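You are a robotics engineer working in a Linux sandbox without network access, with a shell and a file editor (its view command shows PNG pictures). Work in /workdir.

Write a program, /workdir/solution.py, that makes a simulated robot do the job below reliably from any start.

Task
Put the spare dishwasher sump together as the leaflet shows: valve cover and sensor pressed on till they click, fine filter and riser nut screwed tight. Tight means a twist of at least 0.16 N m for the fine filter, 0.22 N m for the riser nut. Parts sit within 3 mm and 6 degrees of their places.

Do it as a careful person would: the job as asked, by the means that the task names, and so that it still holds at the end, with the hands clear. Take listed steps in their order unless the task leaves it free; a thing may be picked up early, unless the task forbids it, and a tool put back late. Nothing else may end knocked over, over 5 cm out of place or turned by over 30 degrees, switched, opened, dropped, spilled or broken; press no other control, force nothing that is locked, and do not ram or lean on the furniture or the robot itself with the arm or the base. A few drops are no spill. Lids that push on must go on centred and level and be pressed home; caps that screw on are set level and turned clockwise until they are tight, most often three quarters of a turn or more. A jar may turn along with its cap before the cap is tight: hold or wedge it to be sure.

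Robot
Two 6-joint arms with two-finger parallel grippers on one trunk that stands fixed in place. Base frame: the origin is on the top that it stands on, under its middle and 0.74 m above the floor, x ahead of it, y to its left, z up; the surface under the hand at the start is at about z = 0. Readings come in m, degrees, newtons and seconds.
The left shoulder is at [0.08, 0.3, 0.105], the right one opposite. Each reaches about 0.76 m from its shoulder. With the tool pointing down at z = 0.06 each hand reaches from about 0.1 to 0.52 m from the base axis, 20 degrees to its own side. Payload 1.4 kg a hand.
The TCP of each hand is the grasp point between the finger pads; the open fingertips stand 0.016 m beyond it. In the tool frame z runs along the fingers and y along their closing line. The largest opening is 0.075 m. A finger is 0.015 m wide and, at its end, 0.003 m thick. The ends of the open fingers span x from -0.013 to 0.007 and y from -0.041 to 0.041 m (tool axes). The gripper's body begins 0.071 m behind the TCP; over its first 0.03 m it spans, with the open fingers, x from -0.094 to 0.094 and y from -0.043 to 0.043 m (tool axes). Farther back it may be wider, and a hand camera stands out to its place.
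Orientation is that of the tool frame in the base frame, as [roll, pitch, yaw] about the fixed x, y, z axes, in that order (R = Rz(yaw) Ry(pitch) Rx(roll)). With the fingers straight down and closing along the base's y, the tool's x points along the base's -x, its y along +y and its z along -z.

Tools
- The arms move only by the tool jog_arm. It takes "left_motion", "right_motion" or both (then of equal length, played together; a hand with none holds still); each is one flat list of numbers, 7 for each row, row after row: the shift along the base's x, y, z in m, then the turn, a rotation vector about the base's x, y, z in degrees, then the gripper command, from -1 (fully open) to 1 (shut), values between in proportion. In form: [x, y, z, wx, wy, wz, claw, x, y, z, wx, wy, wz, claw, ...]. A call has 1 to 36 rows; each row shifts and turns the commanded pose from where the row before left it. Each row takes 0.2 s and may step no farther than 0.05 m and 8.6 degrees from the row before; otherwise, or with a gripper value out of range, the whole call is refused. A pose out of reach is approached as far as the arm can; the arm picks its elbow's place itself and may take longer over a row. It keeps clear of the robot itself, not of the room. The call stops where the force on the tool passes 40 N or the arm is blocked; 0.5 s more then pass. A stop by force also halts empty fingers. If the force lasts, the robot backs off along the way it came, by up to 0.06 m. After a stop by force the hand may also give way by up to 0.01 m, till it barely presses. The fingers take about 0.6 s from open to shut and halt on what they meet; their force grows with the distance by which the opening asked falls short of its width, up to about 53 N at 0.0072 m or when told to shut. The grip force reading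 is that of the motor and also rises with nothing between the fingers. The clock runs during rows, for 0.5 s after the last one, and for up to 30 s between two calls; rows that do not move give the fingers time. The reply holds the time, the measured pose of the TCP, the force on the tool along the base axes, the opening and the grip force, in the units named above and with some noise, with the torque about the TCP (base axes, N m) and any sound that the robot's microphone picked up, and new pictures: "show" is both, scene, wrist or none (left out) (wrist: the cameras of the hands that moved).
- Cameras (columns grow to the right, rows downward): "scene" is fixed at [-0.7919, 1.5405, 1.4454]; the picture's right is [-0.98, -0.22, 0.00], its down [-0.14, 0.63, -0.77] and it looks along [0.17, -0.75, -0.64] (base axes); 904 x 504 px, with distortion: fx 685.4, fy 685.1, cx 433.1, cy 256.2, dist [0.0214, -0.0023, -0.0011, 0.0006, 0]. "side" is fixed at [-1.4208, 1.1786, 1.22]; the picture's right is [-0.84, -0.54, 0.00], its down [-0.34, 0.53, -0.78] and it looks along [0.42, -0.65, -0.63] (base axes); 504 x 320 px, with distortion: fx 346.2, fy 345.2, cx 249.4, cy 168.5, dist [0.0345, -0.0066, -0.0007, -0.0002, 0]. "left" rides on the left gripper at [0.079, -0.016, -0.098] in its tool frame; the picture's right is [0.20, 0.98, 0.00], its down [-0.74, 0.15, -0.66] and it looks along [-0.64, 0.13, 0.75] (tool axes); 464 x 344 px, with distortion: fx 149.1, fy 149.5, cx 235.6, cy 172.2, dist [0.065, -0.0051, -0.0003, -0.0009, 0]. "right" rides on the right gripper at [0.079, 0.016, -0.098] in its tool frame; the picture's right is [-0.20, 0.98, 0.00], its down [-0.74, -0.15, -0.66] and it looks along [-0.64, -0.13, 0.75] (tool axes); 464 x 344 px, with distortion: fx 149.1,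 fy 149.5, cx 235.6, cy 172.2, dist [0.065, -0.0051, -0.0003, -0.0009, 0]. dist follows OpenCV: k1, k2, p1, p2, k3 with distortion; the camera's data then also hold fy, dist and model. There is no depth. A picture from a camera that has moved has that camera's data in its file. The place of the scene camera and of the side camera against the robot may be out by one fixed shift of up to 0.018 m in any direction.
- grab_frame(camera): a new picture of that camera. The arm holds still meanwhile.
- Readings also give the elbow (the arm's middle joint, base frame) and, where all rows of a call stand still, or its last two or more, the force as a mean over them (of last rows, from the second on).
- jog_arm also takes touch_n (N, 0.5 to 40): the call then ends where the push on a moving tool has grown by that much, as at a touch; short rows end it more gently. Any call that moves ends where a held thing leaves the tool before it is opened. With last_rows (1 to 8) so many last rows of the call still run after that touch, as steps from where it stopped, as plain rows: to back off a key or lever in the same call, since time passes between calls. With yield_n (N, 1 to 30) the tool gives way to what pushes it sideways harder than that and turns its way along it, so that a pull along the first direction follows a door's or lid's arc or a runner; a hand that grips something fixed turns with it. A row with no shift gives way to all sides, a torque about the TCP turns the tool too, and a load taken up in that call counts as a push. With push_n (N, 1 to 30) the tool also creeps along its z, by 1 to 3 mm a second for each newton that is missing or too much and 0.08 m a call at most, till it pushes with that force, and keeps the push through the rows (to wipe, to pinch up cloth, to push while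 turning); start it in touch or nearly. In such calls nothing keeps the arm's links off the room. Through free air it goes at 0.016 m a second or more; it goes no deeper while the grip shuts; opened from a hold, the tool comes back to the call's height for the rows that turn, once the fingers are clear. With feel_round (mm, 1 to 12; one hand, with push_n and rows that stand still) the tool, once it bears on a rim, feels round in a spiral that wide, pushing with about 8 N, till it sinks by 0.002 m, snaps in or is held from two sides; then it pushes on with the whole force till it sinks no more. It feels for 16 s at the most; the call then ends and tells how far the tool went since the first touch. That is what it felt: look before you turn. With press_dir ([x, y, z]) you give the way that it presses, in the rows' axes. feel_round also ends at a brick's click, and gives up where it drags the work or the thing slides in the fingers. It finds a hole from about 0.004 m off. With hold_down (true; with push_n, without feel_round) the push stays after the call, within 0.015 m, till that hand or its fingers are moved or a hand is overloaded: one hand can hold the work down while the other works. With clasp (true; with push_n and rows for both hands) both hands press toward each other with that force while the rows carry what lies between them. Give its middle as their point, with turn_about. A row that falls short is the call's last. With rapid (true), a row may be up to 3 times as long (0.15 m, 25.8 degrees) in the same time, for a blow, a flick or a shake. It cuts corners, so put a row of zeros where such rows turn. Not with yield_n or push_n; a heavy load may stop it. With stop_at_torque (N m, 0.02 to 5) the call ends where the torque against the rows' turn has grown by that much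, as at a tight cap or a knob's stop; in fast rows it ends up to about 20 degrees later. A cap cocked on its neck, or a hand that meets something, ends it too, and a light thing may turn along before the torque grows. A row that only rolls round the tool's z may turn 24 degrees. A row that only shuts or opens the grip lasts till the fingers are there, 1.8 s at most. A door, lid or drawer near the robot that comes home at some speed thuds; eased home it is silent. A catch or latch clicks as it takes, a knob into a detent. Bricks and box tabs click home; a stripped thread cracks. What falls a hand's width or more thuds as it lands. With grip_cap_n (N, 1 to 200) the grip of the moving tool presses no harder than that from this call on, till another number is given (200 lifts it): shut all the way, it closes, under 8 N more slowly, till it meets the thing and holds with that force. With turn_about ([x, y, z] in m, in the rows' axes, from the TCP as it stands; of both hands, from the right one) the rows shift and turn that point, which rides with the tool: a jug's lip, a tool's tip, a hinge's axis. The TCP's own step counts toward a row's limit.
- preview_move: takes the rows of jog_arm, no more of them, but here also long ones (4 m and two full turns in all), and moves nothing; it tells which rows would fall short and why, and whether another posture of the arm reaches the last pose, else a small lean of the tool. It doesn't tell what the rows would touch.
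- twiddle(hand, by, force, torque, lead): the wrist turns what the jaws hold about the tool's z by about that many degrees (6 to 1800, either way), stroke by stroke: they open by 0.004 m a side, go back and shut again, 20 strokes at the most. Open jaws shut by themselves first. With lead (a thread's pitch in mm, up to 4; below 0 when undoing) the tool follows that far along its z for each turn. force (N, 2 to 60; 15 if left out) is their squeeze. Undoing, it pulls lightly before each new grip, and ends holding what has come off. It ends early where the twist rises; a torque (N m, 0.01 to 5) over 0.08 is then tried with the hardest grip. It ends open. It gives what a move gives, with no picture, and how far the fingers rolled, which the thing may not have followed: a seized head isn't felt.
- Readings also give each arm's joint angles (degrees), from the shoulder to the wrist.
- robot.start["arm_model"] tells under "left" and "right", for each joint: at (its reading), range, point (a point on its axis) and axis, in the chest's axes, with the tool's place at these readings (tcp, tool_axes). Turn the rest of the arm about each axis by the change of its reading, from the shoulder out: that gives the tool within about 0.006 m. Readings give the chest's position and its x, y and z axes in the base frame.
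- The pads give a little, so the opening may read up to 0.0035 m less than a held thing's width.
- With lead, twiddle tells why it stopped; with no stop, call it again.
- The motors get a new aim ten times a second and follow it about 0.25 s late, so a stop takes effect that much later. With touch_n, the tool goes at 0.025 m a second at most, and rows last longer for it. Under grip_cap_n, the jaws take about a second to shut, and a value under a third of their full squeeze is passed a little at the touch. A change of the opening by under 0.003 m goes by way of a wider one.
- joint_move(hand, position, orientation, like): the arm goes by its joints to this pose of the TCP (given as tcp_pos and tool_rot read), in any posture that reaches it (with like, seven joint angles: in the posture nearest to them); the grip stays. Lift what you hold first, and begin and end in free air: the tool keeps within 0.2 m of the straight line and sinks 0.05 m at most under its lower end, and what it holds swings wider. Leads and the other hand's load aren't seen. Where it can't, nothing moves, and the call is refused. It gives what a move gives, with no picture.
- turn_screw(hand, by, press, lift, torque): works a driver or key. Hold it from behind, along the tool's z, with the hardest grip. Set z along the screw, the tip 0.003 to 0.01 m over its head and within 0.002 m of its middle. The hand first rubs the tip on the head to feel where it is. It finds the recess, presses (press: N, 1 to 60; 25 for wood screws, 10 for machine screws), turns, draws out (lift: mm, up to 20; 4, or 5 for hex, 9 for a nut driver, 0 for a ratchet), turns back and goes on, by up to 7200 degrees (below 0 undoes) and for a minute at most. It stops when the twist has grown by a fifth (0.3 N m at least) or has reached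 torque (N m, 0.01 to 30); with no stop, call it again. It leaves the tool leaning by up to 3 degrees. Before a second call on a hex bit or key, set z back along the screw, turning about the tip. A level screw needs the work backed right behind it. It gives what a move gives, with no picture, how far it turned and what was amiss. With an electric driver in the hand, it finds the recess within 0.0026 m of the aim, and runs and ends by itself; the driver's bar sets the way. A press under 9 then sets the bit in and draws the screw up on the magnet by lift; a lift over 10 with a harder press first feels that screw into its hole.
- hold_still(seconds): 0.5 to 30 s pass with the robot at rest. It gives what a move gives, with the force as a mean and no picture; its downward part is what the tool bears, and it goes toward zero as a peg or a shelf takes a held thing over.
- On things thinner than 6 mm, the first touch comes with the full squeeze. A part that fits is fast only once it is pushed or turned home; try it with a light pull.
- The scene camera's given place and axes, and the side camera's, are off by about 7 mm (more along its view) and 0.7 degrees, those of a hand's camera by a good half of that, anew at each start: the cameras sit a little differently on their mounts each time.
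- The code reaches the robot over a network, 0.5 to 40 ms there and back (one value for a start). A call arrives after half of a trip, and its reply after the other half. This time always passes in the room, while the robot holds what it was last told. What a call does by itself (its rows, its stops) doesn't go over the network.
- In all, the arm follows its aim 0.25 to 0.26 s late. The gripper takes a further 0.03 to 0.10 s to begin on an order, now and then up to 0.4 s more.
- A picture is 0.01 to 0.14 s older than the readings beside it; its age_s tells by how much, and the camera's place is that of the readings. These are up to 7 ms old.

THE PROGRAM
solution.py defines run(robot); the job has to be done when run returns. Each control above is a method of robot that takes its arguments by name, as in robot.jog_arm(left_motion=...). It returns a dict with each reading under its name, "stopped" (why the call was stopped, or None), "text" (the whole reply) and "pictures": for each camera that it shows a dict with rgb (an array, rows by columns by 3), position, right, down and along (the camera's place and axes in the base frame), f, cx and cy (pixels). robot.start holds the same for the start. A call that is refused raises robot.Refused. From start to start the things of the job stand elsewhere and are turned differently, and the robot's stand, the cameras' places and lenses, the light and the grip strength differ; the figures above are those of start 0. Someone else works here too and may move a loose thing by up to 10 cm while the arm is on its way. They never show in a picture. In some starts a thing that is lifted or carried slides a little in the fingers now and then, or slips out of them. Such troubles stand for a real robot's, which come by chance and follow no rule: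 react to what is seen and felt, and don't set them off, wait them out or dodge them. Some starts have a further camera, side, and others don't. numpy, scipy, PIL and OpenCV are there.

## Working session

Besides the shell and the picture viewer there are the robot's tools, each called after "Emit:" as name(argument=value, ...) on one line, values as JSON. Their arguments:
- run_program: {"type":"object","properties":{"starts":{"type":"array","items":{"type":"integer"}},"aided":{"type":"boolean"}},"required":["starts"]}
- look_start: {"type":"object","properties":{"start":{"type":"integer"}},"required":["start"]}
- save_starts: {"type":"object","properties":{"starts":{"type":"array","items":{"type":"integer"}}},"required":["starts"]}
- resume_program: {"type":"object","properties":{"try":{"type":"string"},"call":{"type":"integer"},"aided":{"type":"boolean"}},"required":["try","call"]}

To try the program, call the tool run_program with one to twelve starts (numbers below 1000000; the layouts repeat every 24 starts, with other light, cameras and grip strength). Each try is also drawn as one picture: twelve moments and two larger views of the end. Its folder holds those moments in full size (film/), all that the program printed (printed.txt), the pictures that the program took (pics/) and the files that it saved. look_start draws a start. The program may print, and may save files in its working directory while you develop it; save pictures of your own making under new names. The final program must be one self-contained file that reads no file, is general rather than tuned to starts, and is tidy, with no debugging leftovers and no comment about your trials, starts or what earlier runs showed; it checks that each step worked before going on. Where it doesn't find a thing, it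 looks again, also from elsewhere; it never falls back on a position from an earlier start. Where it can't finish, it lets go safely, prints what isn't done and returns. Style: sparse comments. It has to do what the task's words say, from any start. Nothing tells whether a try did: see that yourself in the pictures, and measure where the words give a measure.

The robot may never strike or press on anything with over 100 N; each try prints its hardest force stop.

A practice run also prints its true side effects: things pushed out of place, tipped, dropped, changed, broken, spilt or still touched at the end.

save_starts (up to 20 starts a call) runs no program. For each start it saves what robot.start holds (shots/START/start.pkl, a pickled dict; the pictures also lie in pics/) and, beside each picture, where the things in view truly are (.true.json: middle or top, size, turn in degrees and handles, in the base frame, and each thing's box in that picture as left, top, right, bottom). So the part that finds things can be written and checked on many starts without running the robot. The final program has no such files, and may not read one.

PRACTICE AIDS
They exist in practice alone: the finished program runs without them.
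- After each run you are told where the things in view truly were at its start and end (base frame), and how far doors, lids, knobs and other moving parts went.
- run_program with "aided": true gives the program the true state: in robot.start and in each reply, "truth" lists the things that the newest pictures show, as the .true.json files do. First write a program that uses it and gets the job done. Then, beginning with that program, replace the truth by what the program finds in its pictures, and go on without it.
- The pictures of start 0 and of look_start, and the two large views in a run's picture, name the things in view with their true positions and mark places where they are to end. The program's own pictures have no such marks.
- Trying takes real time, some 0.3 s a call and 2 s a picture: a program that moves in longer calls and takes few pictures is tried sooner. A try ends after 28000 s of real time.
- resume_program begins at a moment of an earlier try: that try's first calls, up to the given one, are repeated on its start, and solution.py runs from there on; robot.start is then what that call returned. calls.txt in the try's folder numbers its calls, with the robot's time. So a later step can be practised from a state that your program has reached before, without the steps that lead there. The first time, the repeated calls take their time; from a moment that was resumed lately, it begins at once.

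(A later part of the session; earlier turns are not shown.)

```bash
cd /workdir && cat src/60_handling.py
```

```text
Way = namedtuple("Way", "cost arm hold hand q opening")
HOVER, PLAY = 0.032, 0.012
SHALLOW, RIGHTING = np.r_[-35:36:7], np.r_[-57:-44:3, 45:58:3]
STEEP = np.r_[-147:-134:3, -126:-53:12, 54:127:12, 135:148:3]


class Handler(Scene):
    """Plans grasps and moves parts about."""

    def ways(self, part, poses, holds, lift=HOVER, extra=0.0, opening=None):
        """For each arm and hold, the easiest way to have the part in one of these poses."""
        hands = poses[:, None] @ holds
        solids = nearby([s for s in self.obstacles(part) if s not in self.cloths], poses[0, :3, 3], 0.3)
        width = part.width if holds[0, 2, 2] < -np.cos(rad(TOPPLED)) else 2 * part.shape.radius
        ways, opening = [], min(OPEN, opening or width + PLAY)
        for arm in self.arms:
            q, found = arm.solve(hands)
            found &= arm.slack(q) > rad(3)
            cost = np.full(found.shape, np.inf)
            if found.any():
                above, reached = arm.reach(frame(UP * lift) @ hands[found], q[found])
                gaps = self.gaps(arm, np.array([q[found], above]), solids, opening).min(0)
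                soft = self.gaps(arm, q[found], self.cloths, opening)
                lean = norm(offset(arm.true(above), hands[found])[:, 3:], axis=1)
                strain = np.exp(-arm.slack(q[found]) / 0.1) + 8 * lean + 2 * (1 + hands[found][:, 2, 2])
                crowding = 0.05 * (np.exp(-gaps / 0.005) + np.exp(-np.maximum(soft, -0.012) / 0.008)).sum(1)
                for failed in (pose for owner, pose in self.setbacks if owner is arm):
                    apart = offset(failed, arm.true(above))
                    strain += (norm(apart[:, :3], axis=1) < 0.02) * (0.3 + (norm(apart[:, 3:], axis=1) < 0.4))
                cost[found] = np.where(reached & (gaps.min(1) > 0.0003) & (lean < 0.25), strain + crowding, np.inf)
            cost += np.reshape(extra, (-1, 1))
            ways += [Way(cost[i, j], arm, holds[j], hands[i, j], q[i, j], opening) for j, i in enumerate(cost.argmin(0))]
        return ways

    def homeward(self, part):
        """The holds with which the part can be put in its place, and the ways to do so."""
        holds = part.holds(SHALLOW if isinstance(part.shape, Ball) else [0])
        homes = part.spins(self.sump @ part.home) @ part.drop
        ways = self.ways(part, homes, holds, part.entry + 0.008 - homes[0, 2, 3])
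        # the wrist needs play to straighten what it holds
        return holds, [way if way.q[3] < way.arm.limits[3, 1] - rad(7.5) else way._replace(cost=np.inf) for way in ways]

    def clearings(self, part, near):
        """Level spots with room for the part and a hand, the handiest for both arms first."""
        if part is self.plate:
            return [pose[:3, 3] + UP * 0.014 for pose in self.trays.values() if pose is not None][::-1]
        points = lattice((0.12, -0.5), (0.42, 0.5), 0.02, 0.007).reshape(-1, 3)
        standing = [solid for solid in self.obstacles(part) if isinstance(solid, Heap) or solid.top > 0.005]
        room = gap(standing, points) - part.shape.radius
        reach = np.max([norm(points - arm.foot, axis=1) for arm in self.arms], 0)
        merit = np.minimum(room, 0.04) - 0.5 * np.maximum(reach - 0.37, 0) - 0.02 * norm(points - near, axis=1)
        spots = []
        for i in np.argsort(-merit):
            if room[i] > 0.015 and len(spots) < 8 and all(norm(points[i] - spot) > 0.04 for spot in spots):
                spots.append(np.r_[points[i, :2], self.floor(points[i])])
        return spots

    def stopover(self, part, rest, tilts, onward):
        """Ways to pick the part and to set it down, resting thus, where the onward step is easy."""
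        holds, options = part.holds(tilts), []
        picks = self.ways(part, part.spins(part.pose), holds)
        leans = range(-18, 19, 3) if abs(part.tilt - rest) > TOPPLED else [0]
        for spot in self.clearings(part, part.middle) if min(pick.cost for pick in picks) < np.inf else []:
            poses, extra = [], []
            for yaw, tilt in product(rad(range(0, 360, 15)), {rest, -rest}):
                if yaw == 0 or part.folds <= 2 or rest:
                    cost = onward(part.laid(spot, yaw, tipped(tilt)))
                poses += [part.laid(spot, yaw, tipped(tilt + lean)) for lean in leans]
                extra += [cost + 0.3 * abs(lean) for lean in leans]
            pair = cheapest(picks, self.ways(part, np.array(poses), holds, extra=extra))
            if price(pair) < np.inf:
                options.append([way._replace(hold=inv(part.pose) @ pair[0].hand) for way in pair])
            if len(options) > 2:
                break
        return min(options, key=price, default=None)

    def plan(self, part):
        """Ways to pick the part and to put it down, and whether that is at its place or a stopover."""
        holds, homes = self.homeward(part)

        def direct(pose):
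            return cheapest(self.ways(part, part.spins(pose), holds), homes)

        def fitting(pose):
            return price(direct(pose))

        def righting(pose):
            return min(way.cost for way in self.ways(part, part.spins(pose), part.holds(RIGHTING)))

        pair = None
        if part.tilt < TOPPLED:
            if fitting(part.pose) < np.inf:
                return *direct(part.pose), True
            pair = self.stopover(part, 0, SHALLOW, fitting)
        elif len(part.rests) > 1:
            pair = self.stopover(part, 0, RIGHTING, fitting) or self.stopover(part, part.rests[1], STEEP, righting)
        return pair and (*pair, False)

    def pick(self, part, way, slide=np.zeros(3)):
        """Takes the part this way, coming in and going out by the slide; tells whether it was still there."""
        arm, part.pose = way.arm, way.hand @ inv(way.hold)
        arm.opening = way.opening
        self.approach(arm, frame(slide + UP * HOVER) @ way.hand, way.q)
        seen = fit(part.shape, part.pose, self.snap(arm), [0.004, 0.004, 0.0003, 0.002, 0.002, 0.03],
                   (6, 3, 1.5), self.screens(part.middle, part))
        note('hover', part.name, round(seen.share, 2), 1000 * offset(part.pose, seen.pose))
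        if seen.share > 0.35:
            part.pose = seen.pose
        elif norm(part.middle - part.unseen_at) > 0.005:
            part.unseen_at = part.middle
            self.find(part, part.middle)
            return False
        hand = part.pose @ way.hold
        self.glide(arm, frame(slide) @ backed(hand, 0.014))
        self.settle(arm, frame(slide) @ backed(hand, 0.014))
        self.lower(arm, frame(slide) @ hand)
        note('down', 1000 * offset(arm.pose, hand))
        if offset(hand, arm.pose)[2] < 0.007 and slide.any():
            self.glide(arm, hand, 0.025)
        self.settle(arm, hand)
        if offset(hand, arm.pose)[2] > 0.005:
            raise Trouble("the fingers came down on something")
        height = arm.pose[2, 3]
        self.grasp(arm, part.squeeze)
        note('grip', arm.width, self.reply[arm.side + '_grip_force'], 1000 * offset(arm.pose, hand))
        if norm(offset(hand, arm.pose)[:2]) > 0.007:
            raise Trouble("the fingers caught something else")
        # a hand that rises as it shuts may or may not take the part along
        held = inv(arm.pose) @ frame(UP * max(0, arm.pose[2, 3] - height) / 2) @ part.pose
        held[1, 3] -= (held @ way.hold)[1, 3]
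        arm.stance, wedged = part.pose[:3, :3], self.wedged(part)
        self.take(arm, part, held)
        if wedged and not slide.any():
            note('wedged')
            self.wiggle(arm, [(0, 0, 0.0006 * k, 0, 0, 0.18 * np.sin(k * np.pi / 4)) for k in range(1, 21)])
        if slide.any() and self.glide(arm, frame(slide + UP * 0.003) @ hand, 0.03) or self.rise(arm, HOVER):
            raise Trouble("it did not come along")
        return True

    def wedged(self, part):
        """Whether the part stands against something that might come up with it unless it is twisted out."""
        flank = carry(part.pose, part.shape.skin) + 0.003 * UP
        return part.tilt < 20 and part not in (self.seal, self.plate) and gap(self.things(part), flank).min() < 0.001

    def grasp(self, arm, force):
        opening = arm.opening
        self.squeeze(arm, force)
        if not max(0.003, opening - PLAY - 0.0045) < arm.width < opening - 0.002:
            raise Trouble("the fingers missed it")

    def take(self, arm, part, held):
        part.pose, arm.held = None, held
        arm.load = np.c_[carry(held, part.shape.skin), 0 * part.shape.skin[:, 0]]

    def inspect(self, arm, part):
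        """Notes how the part sits in the fingers, in which it may have slid; returns the view if it shows there."""
        views = self.snap(arm)
        if arm.width < min(0.4 * part.width, 0.004):
            raise Trouble("it has slipped out of the fingers")
        fits = [fit(part.shape, frame(-UP * slide) @ arm.pose @ arm.held, views, [0.0015, 0.001, 0.001, 0.04, 0.06, 0.03],
                    (4, 2, 1.5), about=arm.pose @ frame(UP * (TIP - part.depth))) for slide in (0, -0.003, 0.003, 0.006, 0.009)]
        seen = max(fits, key=lambda seen: seen.odds + 7 * (seen is fits[0]))
        note('inhand', round(seen.share, 2), 1000 * offset(arm.held, inv(arm.pose) @ seen.pose), arm.width, slid(self, arm, part, seen.pose))
        if seen.share > 0.3:
            self.take(arm, part, inv(arm.pose) @ seen.pose)
            return views

    def release(self, arm, part):
        part.pose, arm.held, arm.load = arm.pose @ arm.held, None, None
        self.spread(arm, arm.width + 0.009)

    def set_down(self, part, way):
        arm, pose = way.arm, way.hand @ inv(way.hold)
        self.approach(arm, frame(UP * HOVER) @ way.hand, way.q)
        self.inspect(arm, part)
        hand = pose @ inv(arm.held)
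        if self.gaps(arm, arm.solve(hand, way.q)[0], [TABLE]).min() < 0:
            hand = frame((pose - way.hand @ arm.held)[:3, 3]) @ way.hand
        self.glide(arm, frame(UP * 0.012) @ hand)
        early = self.lower(arm, frame(-UP * 0.0015) @ hand) > 0.004
        note('setdown', 1000 * offset(hand, arm.pose), part.name, tru(self, part.name))
        self.release(arm, part)
        self.rise(arm, HOVER)
        if part.tilt < 3 and arm.stance[2, 2] > 0.99 and not early:
            part.pose = self.rested(part, part.pose)
        else:
            self.find(part, part.middle)

    def lay_aside(self, arm, part):
        """Sets the held part down as it lay before, wherever there is room for it."""
        for spot in self.clearings(part, arm.pose[:3, 3]):
            yaws, lifts = np.transpose(list(product(rad(range(0, 360, 15)), (0, 0.003, 0.008))))
            poses = np.array([part.laid(spot + UP * lift, yaw, arm.stance) for yaw, lift in zip(yaws, lifts)])
            way = self.ways(part, poses, inv(arm.held)[None], HOVER, 2000 * lifts, arm.width + PLAY)[self.arms.index(arm)]
            if way.cost < np.inf:
                return self.set_down(part, way)
        raise Trouble(f"there is no room to set the {part.name} down")

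    def covered(self, part):
        """Whether a cloth may hang over the part."""
        rim = carry(part.pose, part.shape.skin) * [1, 1, 0] + UP * ((part.pose @ part.grip)[2, 3] + 0.01)
        return part is not self.plate and gap(self.cloths, rim).min() < 0.003

    def extract(self, part):
        """Takes the part out of a tight spot by any grip that fits, and lays it aside."""
        skin, covered, options = carry(part.pose, part.shape.skin), self.covered(part), []
        levels = [max(skin[:, 2].min() + 0.0025, part.middle[2] - 0.004)]
        if part.tilt < 20 and part.shape.height > 0.03 or part.tilt > 25 and part is self.seal:
            levels.append(skin[:, 2].max() - 0.009)
        for yaw, play, level in product(heading(part.pose) + rad(range(0, 360, 15)), (0.005, 0.011), levels):
            (ahead, side, _), gripped = rot(UP * yaw).T, skin[skin[:, 2] > level]
            width, before, after = (np.ptp(gripped @ rot(UP * (yaw + turn))[:, 1]) for turn in (0, -0.1, 0.1))
            if width + play > OPEN:
                continue
            tip = (gripped @ ahead).mean() * ahead + ((gripped @ side).max() - width / 2) * side + UP * (level + 0.004)
            holds = inv(part.pose) @ [hand_pose(tip, yaw, pitch) @ frame(UP * (0.004 - TIP)) for pitch in rad([0, -20, 20])]
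            extra = 0.003 / play + max(0, 4 * (abs(after - before) + 2 * width - before - after) / width)
            ends = self.ways(part, part.pose[None], holds, extra=extra, opening=width + play)
            if not covered:
                options += [(way.cost, way, np.zeros(3)) for way in ends]
            for slide in np.outer([-0.03, -0.018, 0.018, 0.03] * bool(covered), ahead):
                gain = (gap(self.cloths, skin + slide) - gap(self.cloths, skin)).mean() / norm(slide)
                if gain > 0.3 and gap(self.things(part), skin + slide + UP * 0.002).min() > 0.001:
                    starts = self.ways(part, (frame(slide) @ part.pose)[None], holds, opening=width + play)
                    options += [(end.cost + 2 * start.cost - 4 * gain, end, slide) for start, end in zip(starts, ends)]
        cost, way, slide = min(options, key=lambda option: option[0], default=(np.inf, None, None))
        if cost == np.inf:
            raise Trouble("no hand can take it from where it lies")
        note('extract', cost, way.opening, deg(hand_yaw(way.hand)), slide * 1000)
        if self.pick(part, way, slide):
            self.lay_aside(way.arm, part)


def price(pair):
    return pair[0].cost + pair[1].cost


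def cheapest(picks, puts):
    return min(zip(picks, puts), key=price)
```

```bash
cd /workdir && cat src/40_robot.py
```

```text
OPEN = 0.075
CRUISE = 0.135
CLUTTER = Solid((-100, 1000), (-1000, 1000), (0, 68))
DETOURS = np.random.default_rng(0).normal(0, [0.25, 0.3, 0.3, 0.3, 0.15, 0.7], (40, 6)) * np.linspace(0, 1.3, 40)[:, None]


class Arm(Linkage):
    def __init__(self, start, side):
        super().__init__(start, side)
        self.cast = colour_cast(start["pictures"][side])
        self.opening, self.held, self.load, self.stance = OPEN, None, None, None
        self.note(start)

    def note(self, reply):
        self.q, self.width = self.angles(reply), reply[self.side + "_grip_width"]
        self.force = np.array(reply[self.side + "_contact_force"])
        self.torque = np.array(reply[self.side + "_wrist_torque"])

    @property
    def pose(self):
        return self.true(self.q)

    def line(self, goal, q=None):
        """Joint angles along the straight way to this pose."""
        q = self.q if q is None else q
        start = self.true(q)
        way = offset(start, goal)
        path = [q]
        for share in np.linspace(0, 1, 2 + int(max(norm(way[:3]) / 0.012, norm(way[3:]) / 0.15)))[1:]:
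            q, found = self.reach(nudged(start, share * way), q)
            if not found:
                break
            path.append(q)

    def pace(self, path, speed):
        """How many rows it takes up to each point of the path."""
        poses = self.chain(path)[0]
        steps = offset(poses[:-1], poses[1:])
        effort = np.maximum(norm(steps[:, :3], axis=1) / (0.2 * speed), norm(steps[:, 3:], axis=1) / rad(7.5))
        return np.r_[0, np.cumsum(effort + 1e-6)]

    def rows(self, path, speed, count=None):
        path = np.vstack([self.q, path])
        pace = self.pace(path, speed)
        count = count or int(pace[-1]) + 1
        steps = np.minimum(1, 0.3 + 0.35 * np.minimum(np.arange(count + 2), np.arange(count + 2)[::-1]))
        steps = steps if count > 2 else np.ones(count)
        at = np.r_[0, np.cumsum(steps)] * pace[-1] / steps.sum()
        return self.steps(np.transpose([np.interp(at, pace, joint) for joint in path.T]))

    def steps(self, path):
        """One row from each of these postures to the next."""
        poses = self.chain(path)[0]
        moves = offset(poses[:-1], poses[1:])
        return np.c_[moves[:, :3], deg(moves[:, 3:]), np.full(len(moves), 1 - 2 * self.opening / OPEN)]

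    def still(self, count=1):
        return np.tile([0, 0, 0, 0, 0, 0, 1 - 2 * self.opening / OPEN], (count, 1))


class Rig:
    """The two arms: moves that keep clear of what is known to stand about, and pictures."""

    def __init__(self, robot):
        self.robot, self.reply, self.heard = robot, robot.start, ""
        self.aim, self.setbacks = (None, None), []
        self.arms = [Arm(robot.start, side) for side in ("left", "right")]
        self.furniture = [drum(45, (0, 900))] + [Solid((20, 100), (-105, 105), (0, 8)).at(frame(arm.foot * [0, 1, 0]))
                                                 for arm in self.arms]

    def other(self, arm):
        return self.arms[arm is self.arms[0]]

    def jog(self, motions, **options):
        for first in range(0, max(map(len, motions.values())), 36):
            calls = {arm.side + "_motion": rows[first:first + 36].ravel().tolist() for arm, rows in motions.items()}
            self.reply = self.robot.jog_arm(**calls, **options)
            self.heard += self.reply.get("heard") or ""
            for arm in self.arms:
                arm.note(self.reply)
            if self.reply["stopped"] and not options: note('STOP', self.reply["stopped"])
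            if "would meet" in self.reply["text"]:
                raise NoWay("an arm would have met the robot itself")
            if "left the tool" in self.reply["text"]:
                raise Trouble("it has slipped out of the fingers")
            if self.reply["stopped"]:
                break
        return self.reply["stopped"]

    def follow(self, arm, path, speed=0.2, **options):
        return self.jog({arm: arm.rows(path, speed)}, **options)

    def glide(self, arm, goal, speed=0.06, **options):
        return self.follow(arm, arm.line(goal), speed, **options)

    def wiggle(self, arm, offsets, **options):
        """Takes the tool through these offsets from where it is, a row each."""
        poses = np.array([arm.pose] + [nudged(arm.pose, x) for x in offsets])
        return self.jog({arm: arm.steps(arm.solve(poses, arm.q)[0])}, **options)

    def settle(self, arm, goal):
        """Edges the tool on until the soft joints have brought it to the goal."""
        for _ in range(4):
            miss = offset(arm.pose, goal)
            if norm(miss[:2]) < 0.0007 and abs(miss[2]) < 0.001 and norm(miss[3:]) < 0.01 or arm.force[2] > 4:
                break
            self.glide(arm, goal)

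    def lower(self, arm, goal):
        """Takes the tool down to the goal or onto what it meets; the joints' friction alone does not end it."""
        for _ in range(4):
            height, touched = arm.pose[2, 3], self.glide(arm, goal, touch_n=7)
            if not touched or height - arm.pose[2, 3] < 0.0008:
                break
        if offset(goal, arm.pose)[2] > 0.015 and not touched:
            raise NoWay(f"the {arm.side} arm does not get down there")
        return offset(goal, arm.pose)[2]

    def rise(self, arm, height):
        return self.glide(arm, backed(arm.pose, height), 0.08)

    def spread(self, arm, opening):
        arm.opening = min(opening, OPEN)
        self.jog({arm: arm.still(2)})

    def squeeze(self, arm, force):
        arm.opening = 0.0
        self.jog({arm: arm.still(2)}, grip_cap_n=force)

    def snap(self, *arms):
        self.jog({arm: arm.still() for arm in arms}, show="wrist")
        return [View(arm, self.arms, self.reply) for arm in arms]

    def obstacles(self):
        return self.furniture

    def gaps(self, arm, q, solids, width=None, load=None):
        """How far each bit of the arm stays from these solids, and from the robot's own bases and links."""
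        middles, radii = arm.body(q, arm.width if width is None else width, load)
        hand = middles[..., 10:, :]
        bases = [drum(68, (0, 150)).at(frame(a.foot)) for a in self.arms]
        own = norm(hand[..., :15, None, :] - middles[..., None, :5, :], axis=-1).min(-1) - radii[10:25] - 0.04
        return np.concatenate([gap(solids + bases, hand) - radii[10:], own,
                               gap(solids + [drum(78, (0, 900))], middles[..., 2:10, :]) - radii[2:10]], -1)

    def room(self, arm, q, solids):
        other = self.other(arm)
        (middles, radii), (balls, sizes) = arm.body(q, arm.width), other.body(other.q, other.width)
        apart = norm(middles[..., :25, None, :] - balls[:25], axis=-1) - radii[:25, None] - sizes[:25] - 0.01
        return np.minimum(self.gaps(arm, q, solids, load=arm.load).min(-1), apart.min((-1, -2)))

    def route(self, arm, goal):
        """Joint angles from here to the goal: straight if that is free, else up, across and down."""
        straight, solids = np.linspace(arm.q, goal, 12), self.obstacles()
        room = self.room(arm, straight, solids)
        if np.abs(goal - arm.q).max() < 0.12 and room.min() > min(0.01, room[0], room[-1]) - 0.001:
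            return straight
        best, enough = (-1, None), np.clip(min(room[0], room[-1]) - 0.002, 0.006, 0.012)
        fading = np.clip(np.linspace(1.2, -4, 28), 0, 1)
        heights = 0, CRUISE - 0.03, CRUISE, CRUISE + 0.03, CRUISE + 0.07
        for bends, height in [*product([DETOURS[:1]], heights), *product([DETOURS], heights[2:])]:
            up, down = (arm.line(frame(UP * max(0, height - T[2, 3])) @ T, q) for q in (arm.q, goal) for T in [arm.true(q)])
            vias = np.clip((up[-1] + down[-1]) / 2 + bends, *(arm.limits + rad([3, -3])).T)
            across = np.hstack([np.linspace(a, b, 14, axis=1) for a, b in ((up[-1], vias), (vias, down[-1]))])
            room, over = self.room(arm, across, solids), self.gaps(arm, across, [CLUTTER], load=arm.load).min(-1)
            room = (room + np.maximum(0.004 - room[0, [0, -1]], 0) @ [fading, fading[::-1]]).min(1)
            merit = np.minimum(room, 0.015) + 0.3 * np.minimum(over, 0.012).mean(1) - 0.003 * norm(bends, axis=1)
            i = np.argmax(merit - 2 * (room < 0.002))
            if room[i] >= 0.002 and merit[i] > best[0]:
                best = merit[i], np.vstack([up, across[i], down[::-1]])
            if min(room[i], over[i].min()) > enough:
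                return np.vstack([up, across[i], down[::-1]])
        if best[1] is None:
            raise NoWay(f"the {arm.side} arm finds no free way")
        return best[1]

    def travel(self, arm, goal):
        if self.follow(arm, self.route(arm, goal), 0.2 if arm.load is None else 0.13):
            raise Trouble(f"the {arm.side} arm met something on its way")
        if np.abs(goal - arm.q).max() > 0.2:
            raise NoWay(f"the {arm.side} arm does not get there")

    def park(self, arm):
        spots = np.array([hand_pose(arm.foot + [0.17 * np.cos(a), 0.17 * np.sin(a), 0.2], a, 0.4)
                          for a in arm.sign * rad([30, 15, 0, -15, -30])])
        q, found = arm.reach(spots)
        goal = q[np.argmax(np.minimum(self.room(arm, q, self.obstacles()), 0.03) - ~found)]
        if np.abs(goal - arm.q).max() > 0.05:
            self.travel(arm, goal)

    def claim(self, arm, goal):
        """Takes the arm there, after the other has made way."""
        self.park(self.other(arm))
        self.travel(arm, goal)

    def approach(self, arm, pose, near):
        goal, found = arm.reach(pose, near)
        self.aim = arm, pose
        if not found:
            raise NoWay(f"the {arm.side} arm does not reach")
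        self.claim(arm, goal)

    def viewpoints(self, point, count=2, heights=(0.125,), screens=()):
        """Free postures from which the point shows well, from sides as different as can be."""
        options = []
        for arm in self.arms:
            goals = np.array([hand_pose((*point[:2] + ahead * np.array([np.cos(yaw), np.sin(yaw)]), height), yaw)
                              for yaw, ahead, height in product(rad(range(0, 360, 20)), (0.05, 0.0, -0.06, -0.13), heights)])
            q, found = arm.reach(goals)
            found &= self.gaps(arm, q, self.obstacles(), OPEN).min(-1) > 0.016
            for angles, camera in zip(q[found], arm.true(q[found]) @ arm.mount):
                sight = point - camera[:3, 3]
                x, y, z = sight @ camera[:3, :3]
                if z > 0 and abs(x) < z and -0.9 * z < y < -0.15 * z:
                    blocked = hidden(screens, point[None], camera[:3, 3], 0.003)[0]
                    options.append([norm(sight) + 0.1 * norm(camera[:2, 2]) + 0.2 * blocked, unit(sight), arm, angles])
        chosen = []
        while options and len(chosen) < count:
            options.sort(key=lambda option: -option[0])
            _, sight, arm, angles = options.pop()
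            chosen.append((arm, angles))
            for option in options:
                option[0] += 0.1 * max(0, 1 - norm(option[1] - sight) / 0.6)
        return chosen
```

```bash
cd /workdir && cat src/50_scene.py && cat src/17_parts.py && cat t75.py && cat mk.sh exp_run.py exp_common.py
```

```text
# Poses of the left hand (place, yaw, pitch, roll) that show the bench and bend every joint; the right one mirrors them.
SURVEY = [((0.3, 0.21, 0.135), -20, 0, 0), ((0.31, 0.2, 0.135), 70, 0, 0), ((0.22, 0.19, 0.15), 55, 0, 0),
          ((0.21, 0.225, 0.13), -10, 0, -28), ((0.25, 0.17, 0.17), -35, 28, 0), ((0.2, 0.2, 0.125), -35, 0, 28),
          ((0.18, 0.15, 0.105), -55, 0, 0), ((0.22, 0.19, 0.15), -135, 0, 0), ((0.3, 0.2, 0.135), -110, -25, 0)]
TABLE = Solid((-2000, 2000), (-2000, 2000), (-100, 0))
ON_TABLE = [0.004, 0.004, 0.0007, 0.003, 0.003, 0.03]


class Scene(Rig):
    """What stands where on the bench, as the hand cameras have seen it."""

    def __init__(self, robot):
        super().__init__(robot)
        self.parts = parts()
        self.seal, self.plate = self.parts[0], self.parts[4]
        self.sump, self.walls, self.cloths, self.trays = None, [], [], {}
        self.views = [View(arm, self.arms, robot.start) for arm in self.arms]

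    def things(self, *but):
        solids = [] if self.sump is None else SUMP.at(self.sump)
        for shape, pose in [*self.trays.items()] + [(p.shape, p.pose) for p in self.parts if p not in but]:
            solids += [] if pose is None else shape.at(pose)
        return solids

    def obstacles(self, *but):
        return self.furniture + self.walls + self.cloths + self.things(*but) + [TABLE]

    def screens(self, point, *but):
        return nearby(self.things(*but) + self.cloths, point, 0.15)

    def tour(self, stops):
        """Takes a picture from each of these postures that can be reached."""
        views = []
        for arm in self.arms[::-1]:
            postures = [q for owner, q in stops if owner is arm]
            while postures:
                q = postures.pop(int(np.argmin([np.abs(q - arm.q).max() for q in postures])))
                with suppress(NoWay):
                    self.claim(arm, q)
                    views += self.snap(arm)
        return views

    def sweep(self):
        x, y = self.sump[:2, 3]
        places = (-0.16, -0.36), (0.06, -0.33), (-0.15, -0.15), (0.08, -0.15), (0, 0), (-0.1, 0.25), (0.06, 0.25)
        return self.tour([stop for dx, dy in places for stop in self.viewpoints(np.array([x + dx, y + dy, 0.01]))])

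    def survey(self):
        for (x, y, z), yaw, pitch, roll in SURVEY:
            goals = {a: hand_pose((x, a.sign * y, z), *rad([a.sign * yaw, pitch, a.sign * roll])) for a in self.arms}
            paths = {arm: np.linspace(arm.q, arm.reach(goal)[0], 20) for arm, goal in goals.items()}
            count = max(int(arm.pace(path, 0.2)[-1]) + 1 for arm, path in paths.items())
            if self.jog({arm: arm.rows(path, 0.2, count) for arm, path in paths.items()}):
                raise Trouble("an arm met something while looking round")
            self.views += self.snap(*self.arms)
        calibrate(self.arms, self.views, True)
        self.sump = fit(SUMP, search(SUMP, self.views), self.views[4:], ON_TABLE).pose
        self.walls = [walls(self.views, self.things())]
        self.views += self.sweep()
        calibrate(self.arms, self.views, False)
        self.chart(self.views)
        if any(part.pose is None for part in self.parts):
            self.take_stock(self.sweep())

    def chart(self, views):
        """Places everything that these views show."""
        self.sump = fit(SUMP, self.sump, closest(views, self.sump[:3, 3] + 0.05 * UP, count=10), ON_TABLE).pose
        self.trays = {shape: tray(views, paint) for paint, shape in TRAYS}
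        self.walls, self.cloths = [walls(views, self.things())], [cloth(views, paint) for paint in CLOTHS.values()]
        self.take_stock(views)

    def take_stock(self, views):
        """Looks in these views for the loose parts that are missing, or no longer where they were."""
        for part in sorted(self.parts, key=lambda part: -part.shape.radius):
            if not part.done and (part.pose is None or self.gone(part, views)):
                self.spot(part, views)
                if part.pose is not None and self.gone(part, views):
                    part.pose = None

    def gone(self, part, views):
        """Whether the last of these views that shows the part's place well shows nothing of it there."""
        screens, skin = self.screens(part.middle, part), carry(part.pose, part.shape.skin)
        clear = [view for view in views if norm(view.eye - part.middle) < 0.35 and view.shows(skin, screens).mean() > 0.7]
        return bool(clear) and part is not self.plate and painted(part, part.pose, clear[-1:], screens) < 0.1

    def find_sump(self):
        """Looks where the sump is now; what is fitted goes with it."""
        places = {part: inv(self.sump) @ part.pose for part in self.parts if part.done}

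        def match(pose):
            pose = flat(pose[:3, 3] * [1, 1, 0], heading(self.sump) + wrap(heading(pose) - heading(self.sump), np.pi))
            screens = [solid for part, place in places.items() for solid in part.shape.at(pose @ place)]
            return fit(SUMP, pose, closest(views, pose[:3, 3] + 0.05 * UP, count=10), ON_TABLE, screens=screens)

        views = self.tour(self.viewpoints(self.sump[:3, 3] + 0.05 * UP, heights=[0.14]))
        seen = match(self.sump)
        if seen.share < 0.5:
            views += self.sweep()
            guesses = self.sump, search(SUMP, views), search(self.plate.shape, views, self.plate.home[2, 3])
            seen = max(map(match, guesses), key=lambda seen: seen.share)
        note('find_sump', round(seen.share, 2), 1000 * offset(self.sump, seen.pose))
        if seen.share < 0.35:
            raise Trouble("the sump is nowhere to be seen")
        self.sump = seen.pose
        for part, place in places.items():
            part.pose = self.sump @ place

    def close_ups(self, part, point):
        near = min(0.125, 0.04 + 1.3 * max(part.shape.height, 2 * part.shape.radius))
        return self.tour(self.viewpoints(point, 3, {near, 0.125}, self.screens(point)))

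    def find(self, part, point):
        """Looks for the part round this point, then all over the bench, then closely at the likeliest spot."""
        part.pose, place = None, carry(self.sump @ part.home, UP * part.shape.height / 2)
        views = self.close_ups(part, point)
        if part is not self.plate and norm((point - place)[:2]) < 0.05:
            with suppress(Trouble):
                self.perch(part, closest(views, place, count=1), 0.58)
        self.take_stock(views)
        if any(other.pose is None for other in self.parts):
            self.take_stock(views + self.sweep())
        if part.pose is None and part.glimpse is not None:
            self.take_stock(self.close_ups(part, part.glimpse))
        note('find', part.name, None if part.pose is None else (1000 * part.middle, part.tilt))
        if part.pose is None:
            raise Trouble(f"the {part.name} is nowhere to be seen")

    def sump_in(self, views, screens=()):
        """Where the sump is as the hand that took these views sees it."""
        screens = [*screens] + [solid for part in self.parts if part.pose is not None for solid in part.shape.at(part.pose)]
        seen = fit(SUMP, self.sump, views, ON_TABLE, (4, 2, 1.5), screens)
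        note('sump', round(seen.share, 2), 1000 * offset(self.sump, seen.pose))
        if seen.share < 0.4:
            raise Trouble("the sump is not where it was")
        return seen.pose

    def perch(self, part, views, least=0.45):
        """Sets how high and how level the part sits at its place."""
        sump = self.sump_in(views)
        home, screens = sump @ part.home, self.screens(sump[:3, 3], part)
        fits = [fit(part.shape, frame(UP * z) @ home, views, [0.0007, 0.0007, 0.002] + [0.015 + 4 * z] * 3, (4, 2, 1.5), screens)
                for z in np.arange(0, part.entry - part.home[2, 3], 0.003)[:11]]
        seen = max(fits, key=lambda seen: seen.share - 10 * seen.pose[2, 3])
        note('place', part.name, round(seen.share, 2), 1000 * offset(home, seen.pose), tru(self, part.name),
             part is self.plate or round(painted(part, seen.pose, views, screens), 2))
        if seen.share < least or part.paint is not PLAIN and painted(part, seen.pose, views, screens) < 0.3:
            raise Trouble("it is not at its place")
        part.pose = self.sump @ inv(sump) @ seen.pose

    def floor(self, P):
        """The height of what a thing at these points would rest on."""
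        heights = [0 * P[..., 0]]
        for shape, pose in [*self.trays.items(), (SUMP, self.sump), (self.plate.shape, self.plate.pose)]:
            if pose is not None:
                base = shape.solids[0].at(pose)
                heights.append(base.top * (base.gap(P * [1, 1, 0] + UP * base.pose[2, 3]) < 0.0005))
        return np.max(heights, 0)

    def rested(self, part, pose):
        """The pose put flat on the table or tray, if it is nearly so."""
        lowest = carry(pose, part.shape.skin)[:, 2].min()
        floor, tilt = self.floor(pose[:3, 3]), np.arccos(np.clip(pose[2, 2], -1, 1))
        if abs(wrap(tilt, np.pi)) < 0.15 and part is not self.plate:
            pose = nudged(pose, np.r_[0, 0, 0, cross(pose[:3, 2], UP) * np.sign(pose[2, 2])])
            lowest = carry(pose, part.shape.skin)[:, 2].min()
        return frame(UP * (floor - lowest)) @ pose if lowest < floor + 0.0035 and part is not self.plate else pose

    def spot(self, part, views):
        """Sets the part's pose from these views, or to None."""
        colourless = part.paint[0] == PLAIN[0]
        part.pose, part.glimpse, best = None, None, -1.0
        if part is self.plate:
            for pose in (search(part.shape, views, height) for height in (0.016, 0.072)):
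                screens = self.screens(pose[:3, 3])
                found = fit(part.shape, pose, closest(views, pose[:3, 3] + 0.02 * UP, screens, 8),
                            [0.005, 0.005, 0.006, 0.06, 0.06, 0.04], (6, 4, 2, 1.5), screens)
                if found.share > 0.55:
                    part.pose = found.pose
                    break
            return
        grid, known = lattice(*BENCH, 0.003), self.walls + [drum(60, (0, 900)), Solid((-900, 0), (-900, 900), (0, 900))]
        grid[..., 2] = self.floor(grid)
        known += [heap for paint, heap in zip(CLOTHS, self.cloths) if paint is part.paint]
        if colourless:
            known += self.things() + [Solid((-62, 62), (-92, 92), (0, 200)).at(self.sump)]
            known += [Solid((-200, 50), (-115, 115), (0, 200)).at(frame(arm.foot)) for arm in self.arms]
            known += [] if self.plate.pose is None else [Solid((-57, 57), (-87, 87), (-30, 90)).at(self.plate.pose)]
        leaning = (25, 55) + (125, 155) * (180 in part.rests)
        for lift, leeway, tilts, doubt in ((0, 0.001, part.rests, 0), (0.01, 0.005, part.rests, 0.04),
                                           (0.006, 0.006, leaning, 0.08), (0.025, 0.006, part.rests, 0.1)):
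            for point in blobs(part, views, grid + UP * lift, known)[:2 if tilts is leaning else 4]:
                screens = self.screens(point, part)
                near = closest(views, point + UP * part.shape.height, screens)
                found = stance(part, point, near, screens, leeway, tilts)
                free = gap(known, carry(found.pose, UP * part.shape.height / 2)) > 0.004
                note('spot', part.name, lift, 1000 * point, round(found.share, 2), round(painted(part, found.pose, near, screens), 2), found.pose[2, 2])
                margin = found.share - doubt - (0.55 if colourless else 0.45)
                if margin > best and free and painted(part, found.pose, near, screens) > 0.35:
                    part.pose, part.glimpse, best = self.rested(part, found.pose) if margin > 0 else None, point, margin
                if best > 0.07:
                    return
# A paint is a range of hues (degrees), a range of colour depths and, if given, the most light.
PLAIN, RED, GREEN = ((0, 360), (0, 0.19)), ((-25, 15), (0.7, 9)), ((115, 170), (0.45, 9))
CLOTHS = {RED: ((-25, 24), (0.17, 9)), GREEN: ((115, 170), (0.17, 9))}
TRAYS = [(((58, 105), (0.13, 0.6)), Shape([Solid((-110, 110), (-100, 100), (0, 4)), *fence((110, 100), (106, 96), (0, 14)),
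                                          drum(9.5, (0, 12), -70, -63), drum(8, (0, 7), -70, 61)])),
         (((-150, -105), (0.2, 0.9)), Shape([Solid((-110, 110), (-100, 100), (0, 4)), *fence((110, 100), (106, 96), (0, 16)),
                                              Solid((72, 78), (-75, 75), (0, 12)), Solid((-16, -10), (-75, 75), (0, 12)),
                                              drum(15, (0, 12), -75, 0)]))]


TOPPLED = 40


class Part:
    """A loose part: its looks, its place in the sump's frame, and how it is held and put in (mm, N, N m)."""

    def __init__(self, name, shape, paint, home, grip, depth, width, entry, rims=(), squeeze=60, rests=(0,),
                 folds=24, drop=0, lean=(0, 0), draw=(0, 0), clicks=False, torque=0, leeway=2.8):
        self.name, self.shape, self.paint, self.squeeze, self.rests, self.folds = name, shape, paint, squeeze, rests, folds
        self.home, self.grip = frame(np.array(home) / 1000), frame(np.array(grip) / 1000)
        self.depth, self.width, self.entry, self.leeway = np.array([depth, width, entry, leeway]) / 1000
        self.rims, self.drop = np.array(rims) / 1000, frame(UP * drop / 1000, rot(rad([*lean, 0])))
        self.draw, self.clicks, self.torque = np.r_[draw, 0] / 1000, clicks, torque
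        self.pose, self.glimpse, self.unseen_at, self.done = None, None, np.zeros(3), False

    @property
    def middle(self):
        return carry(self.pose, UP * self.shape.height / 2)

    @property
    def tilt(self):
        return deg(np.arccos(np.clip(self.pose[2, 2], -1, 1)))

    def laid(self, spot, yaw, stance):
        """The pose in which the part, in this stance and then turned, rests on this spot."""
        pose = frame(spot, rot(UP * yaw) @ stance) @ frame(-UP * self.shape.height / 2)
        return frame(UP * (spot[2] - carry(pose, self.shape.skin)[:, 2].min())) @ pose

    def holds(self, tilts):
        """Poses of the gripping hand in the part's frame, tilted from its axis; steep ones span its widest step."""
        holds, steep = [], max(tilts) > TOPPLED
        grip = frame(UP * np.mean(max(self.shape.steps.tolist())[1:]) / 1000) if steep else self.grip
        for tilt, yaw in product(tilts, [0] if steep or self.folds > 2 else [90, -90]):
            depth = np.interp(abs(tilt), [0, 35, 60, 90, 130], [self.depth, self.depth - 0.003, 0.003, 0.005, 0.0008])
            depth = max(depth, steep * (self.shape.radius - 0.018))
            holds.append(grip @ hand_pose((0, 0, 0), *rad([yaw, tilt])) @ frame(UP * (depth - TIP)))
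        return np.array(holds)

    def spins(self, pose):
        """The poses in which the part is the same to a gripping hand."""
        folds = self.folds if pose[2, 2] > np.cos(rad(TOPPLED)) else 24
        if folds > 2:
            pose = pose @ flat((0, 0, 0), np.arctan2(pose[2, 1], pose[2, 0] + 1e-6))
        return pose @ np.array([flat((0, 0, 0), 2 * np.pi * k / folds) for k in range(folds)])


def parts():
    red, orange, yellow, green, blue = 0.7 * np.array([(1, -1, 0), (1, 0, -1), (0.3, 0.7, -1), (-1, 1, 0), (-1, 0, 1)])
    seal = Turned([(15.5, 0, 1.4), (16.8, 1.4, 6.3), (15.5, 6.3, 7.7)], red, [circle(11.7, 7, -red)])
    sensor = Turned([(4.6, 0, 7), (8, 7, 17.6), (6.6, 17.6, 19)], green, [circle(3.9, 19, -green)])
    cover = Turned([(14.9, 0, 15), (14, 15, 16)], yellow, [circle(11.5, 0, -BRIGHT)])
    plate = Shape([Solid((-57, 57), (-87, 87), (0, 1.9)), Solid((-37.6, -29.8), (-29, 3.4), (0, 19.5))],
                  [oblong(57, 87, 2, BRIGHT, spacing=8), circle(24.5, 2, -BRIGHT, *WELL), circle(12, 2, -BRIGHT, *RISER),
                   *(oblong(a, 16.2, z, -BRIGHT, -33.7, -12.8, 5) for a, z in ((3.9, 2), (3.4, 19.8)))])
    nut = Turned([(17.6, 0, 1), (18.6, 1, 17), (17.6, 17, 18)], ANY, [circle(11.5, z, -BRIGHT) for z in (0, 18)])
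    mesh = Turned([(24, 0, 50), (29.6, 50, 52.5), (26.7, 52.5, 67.5)], ANY, [circle(20.4, 67.5, -BRIGHT)])
    strainer = Turned([(17, 0, 2.5), (19, 2.5, 31), (25.2, 31, 33.5)], blue,
                      [oblong(3.5, 16, z, ANY, spacing=3) for z in (33.6, 50)], [Solid((-3.5, 3.5), (-16, 16), (33.5, 49.9))])
    anyhow = 0, 90, 180
    return [Part("riser seal", seal, RED, (*RISER, 52.7), (0, 14, 3.8), 3, 6, 87, squeeze=12,
                 drop=27.3, lean=(20, 0), draw=(0, 3), leeway=8),
            Part("valve ball", Ball([(7.8, 0, 15.6)], orange), ((43, 72), (0.8, 9)), (*SEAT, 40.2), (0, 0, 7.8), 6, 16, 50,
                 squeeze=30, drop=8.5, leeway=4),
            Part("water sensor", sensor, GREEN, (*SOCKET, 41.3), (0, 0, 13), 5, 16, 47.5, [47.5], 40, anyhow, clicks=True),
            Part("valve cover", cover, ((76, 100), (0.6, 9)), (*SEAT, 42.8), (0, 0, 9), 6, 30, 57, [50.2], 40, anyhow,
                 clicks=True),
            Part("sieve plate", plate, PLAIN, (0, 0, 61.6), (-33.7, -12.8, 12), 8, 9, 83, [82.2], folds=1,
                 drop=6.3, lean=(2.5, -2.5), draw=(-2.5, -2.5), leeway=1.5),
            Part("riser nut", nut, ((0, 360), (0, 0.25), 4.6), (*RISER, 63.6), (0, 0, 10), 7, 37.4, 81, [81], rests=(0, 90),
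                 drop=10, torque=0.22),
            Part("fine filter", mesh, PLAIN, (*WELL, 14.3), (0, 0, 61), 7, 53.4, 63.6, [63.6, 39.7], rests=(0, 84, 180),
                 drop=3, torque=0.16),
            Part("coarse strainer", strainer, ((-150, -110), (0.5, 9)), (*WELL, 51.3), (0, 0, 43), 8, 7, 82, [82], 40,
                 (0, 79, 143, 180), folds=2)]
import glob,re,sys
for d in sorted(sum([glob.glob(f'runs/{p}_*') for p in sys.argv[1:]],[])):
    seq=[]; out=[]; z0=''
    for l in open(d+'/notes.txt'):
        if ' stroke ' in l:
            w=l.split(); m=re.search(r'row (\d+)',l); seq.append(w[3]+('!'+m.group(1) if m else ''))
        elif re.search('place (riser nut|fine filter)',l):
            m=re.search(r"'centre': \[(.*?)\].*'tilt': (\d+)",l); z=(m.group(1).split(',')[2].strip()[3:]+('/'+m.group(2) if m.group(2)!='0' else '')) if m else '?'
            est=re.search(r'\[(.*?)\]',l).group(1).split()[2]
            if seq:
                tot=sum(int(s.split('!')[0]) for s in seq); s=' '.join(seq); s=re.sub(r'\b(11[6-9]|12[0-2])( |$)','.',s)
                out.append(f"{'nut' if 'nut' in l else 'FIL'} {z0}>{z}({est}) [{s}]={tot}"); seq=[]
            z0=f'{z}({est})'
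    print(d[5:],' | '.join(out))
#!/bin/bash
# mk.sh [run@call ...] : dev build of the whole program, able to resume from these states
python3 build.py exp_common.py exp_run.py
L=""; for x in "$@"; do f=/workdir/runs/${x%@*}/state_${x#*@}.pkl; [ -f $f ] || echo MISSING $f; L="$L'$f',"; done
sed -i "s#^RESUME=None#RESUME=[$L]#" solution.py
python3 -m py_compile solution.py
_run,_advance,_recover,_Job=run,Job.advance,Job.recover,Job
def _adv(S,part):
    keep(S); return _advance(S,part)
def _rec(S,part):
    keep(S); return _recover(S,part)
Job.advance,Job.recover=_adv,_rec
RESUME=None
def run(robot):
    global Job
    robot=Spy(robot); t0=time.time()
    try:
        if robot.start['t']>1:
            def miss(f):
                q=[a['q'] for a in pickle.load(open(f,'rb'))['arms']]; return sum(abs(rad(np.array(robot.start[s+'_joint angles'])[Linkage.JOINTS])-x).sum() for s,x in zip(('left','right'),q))
            S=back(_Job,robot,min(RESUME,key=miss)); S.survey=lambda: None; inst=S.install; S.install=lambda p: p.done or inst(p); Job=lambda r: S
        _run(robot)
    except Exception: print(traceback.format_exc())
    finally: note('END',round(time.time()-t0),round(time.process_time())); robot.save()
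import pickle,io,os,traceback,time
np.set_printoptions(precision=1,suppress=True,linewidth=170)
SPY=[None]
def note(*a):
    s=SPY[0]; line=' '.join([str(s.base+len(s.log)-1)]+[('%.4g'%x if isinstance(x,float) else str(x)) for x in a]); s.notes.append(line)
class Spy:
    """records every call and reply"""
    def __init__(s,robot): s._r=robot; s.start=robot.start; s.Refused=robot.Refused; s.log=[robot.start]; s.calls=[None]; s.notes=[]; s.base=0; SPY[0]=s
    def __getattr__(s,name):
        def call(**k):
            r=getattr(s._r,name)(**k); s.log.append(r); s.calls.append((name,k)); [note('STOP',l) for l in r['text'].split('\n') if 'leant' in l]; return r
        return call
    def save(s):
        pickle.dump(s.log,open('log.pkl','wb')); pickle.dump(s.calls,open('calls.pkl','wb')); open('base.txt','w').write(str(s.base)); open('notes.txt','w').write('\n'.join(s.notes)+'\n')
def keep(S):
    d=dict(S.__dict__); d['views']=[]; d['reply']=None; n=SPY[0].base+len(SPY[0].log)-1
    d['arms']=[a.__dict__ for a in S.arms]; d['parts']=[{k:v for k,v in p.__dict__.items() if k in ('pose','done')} for p in S.parts]; d.pop('plate'); d.pop('seal')
    for k in ('walls','cloths'): d[k]=[h.__dict__ for h in d[k]]
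    d['trays']=list(S.trays.values()); d.pop('furniture'); d.pop('aim'); d.pop('setbacks'); d.pop('robot'); d.pop('survey',0); d.pop('install',0)
    pickle.dump(d,open('state_%d.pkl'%n,'wb')); note('KEEP')
def back(cls,robot,path):
    d=pickle.load(open(path,'rb')); S=cls.__new__(cls); S.__dict__.update(d); S.robot=robot; S.setbacks=[]; S.aim=(None,None)
    def make(c,x): o=c.__new__(c); o.__dict__.update(x); return o
    S.arms=[make(Arm,{'stance':np.eye(3),'cast':colour_cast(pickle.load(open(os.path.dirname(path)+'/log.pkl','rb'))[0]['pictures'][x['side']]) if 'cast' not in x else 0,**x}) for x in d['arms']]; S.parts=parts(); S.plate=S.parts[4]; S.seal=S.parts[0]
    for p,x in zip(S.parts,d['parts']): p.__dict__.update(x)
    S.walls,S.cloths=[[make(Heap,x) for x in d[k]] for k in ('walls','cloths')]; S.trays={t:T for (p,t),T in zip(TRAYS,d['trays'])}
    S.furniture=[drum(45,(0,900))]+[Solid((20,100),(-105,105),(0,8)).at(frame(a.foot*[0,1,0])) for a in S.arms]
    if robot is not None:
        robot.base=int(path.split('_')[-1][:-4]); S.reply=robot.start
        for a in S.arms: a.note(robot.start)
    return S
def sound(S): return S.reply.get('heard')

def tru(S,name):
    for t in S.reply.get('truth',[]):
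        if t['name']==name: return {k:t[k] for k in t if k in ('centre','top','tilt','turn','size')}
def extra(S): return [l for l in S.reply['text'].split('\n') if not l.startswith(('left_','right_','t:','chest','truth'))][:6]
def slid(S,arm,part,pose):
    for t in S.reply.get('truth',[]):
        if t['name']==part.name: return (1000*(np.array(t['centre'])-carry(pose,UP*part.shape.height/2))).round(1),t['tilt']
```

```bash
cd /workdir && python3 t75.py 032 033 2>&1 | tail -60; ls runs | tail -20
```

```text
032_start100 nut 82(4.8)>73(-1.3) [...76!21 .....54!17 0!3]=1090 | FIL 51(1.4)>48(-2.4) [.56!16 1!3]=176
032_start102 nut 82(8.1)>73(-0.3) [.........10!5 2!4]=1089 | FIL 51(3.5)>48(0.8) [.51!15 1!4]=172
032_start103 nut 82(8.)>73(-0.2) [2!4 .........12!6 1!3]=1088 | FIL 51(3.2)>48(-0.4) [.51!15 7!4]=177
032_start105 nut 85/20(7.2)>73(-2.2) [..........13!6 1!3]=1205 | FIL 51(0.3)>48(-1.4) [.49!15 4!3]=172
032_start106 nut 82(7.5)>73(0.) [.........4!3 4!4]=1081 | FIL 51(1.7)>48(0.2) [.48!14 3!4]=170
032_start109 nut 82(6.7)>73(-0.1) [.........14!6 1!3]=1086 | FIL 51(3.)>48(-0.4) [.50!15 1!3]=170
032_start120 
032_start97 nut 82(9.)>73(-0.) [.........14!7 0!3]=1085 | FIL 51(3.4)>48(0.1) [.48!14 5!4]=172
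033_start101 nut 82(9.9)>73(0.3) [5!4 .......2!3 ..12!6 0!3]=1091 | FIL 51(2.8)>48(1.) [.5!5 48!14 1!3]=173
033_start110 nut 82(7.1)>73(-0.7) [.......3!3 ..8!5 1!3]=1087 | FIL 51(2.1)>5(1.3) [8!5 40!12 16!7]=64
033_start111 nut 82(6.6)>73(-2.) [.........11!6 1!3]=1086 | FIL 51(2.)>48(-0.9) [.50!15 4!4]=173
033_start113 nut 82(7.5)>73(-0.8) [.........16!7 1!3]=1090 | FIL 51(2.8)>48(-1.3) [.50!15 3!3]=172
033_start116 nut 82(9.7)>73(0.4) [.........15!7 1!3]=1089 | FIL 51(4.3)>48(0.2) [7!4 .38!12 7!4]=172
033_start122 nut 82(6.1)>73(-0.3) [.........14!6 1!3]=1088 | FIL 51(2.6)>48(-0.4) [.53!16 8!5]=180
033_start124 nut 82(10.1)>73(0.3) [.........13!6 1!3]=1090 | FIL 51(2.9)>48(0.2) [.48!15 3!3]=170
033_start144 nut 82(9.)>73(-0.) [.........13!6 0!3]=1087 | FIL 51(3.)>48(-0.2) [.57!17 1!3]=177
030_start94
030_start95
030_start98
031_start90
032_start100
032_start102
032_start103
032_start105
032_start106
032_start109
032_start120
032_start97
033_start101
033_start110
033_start111
033_start113
033_start116
033_start122
033_start124
033_start144
```

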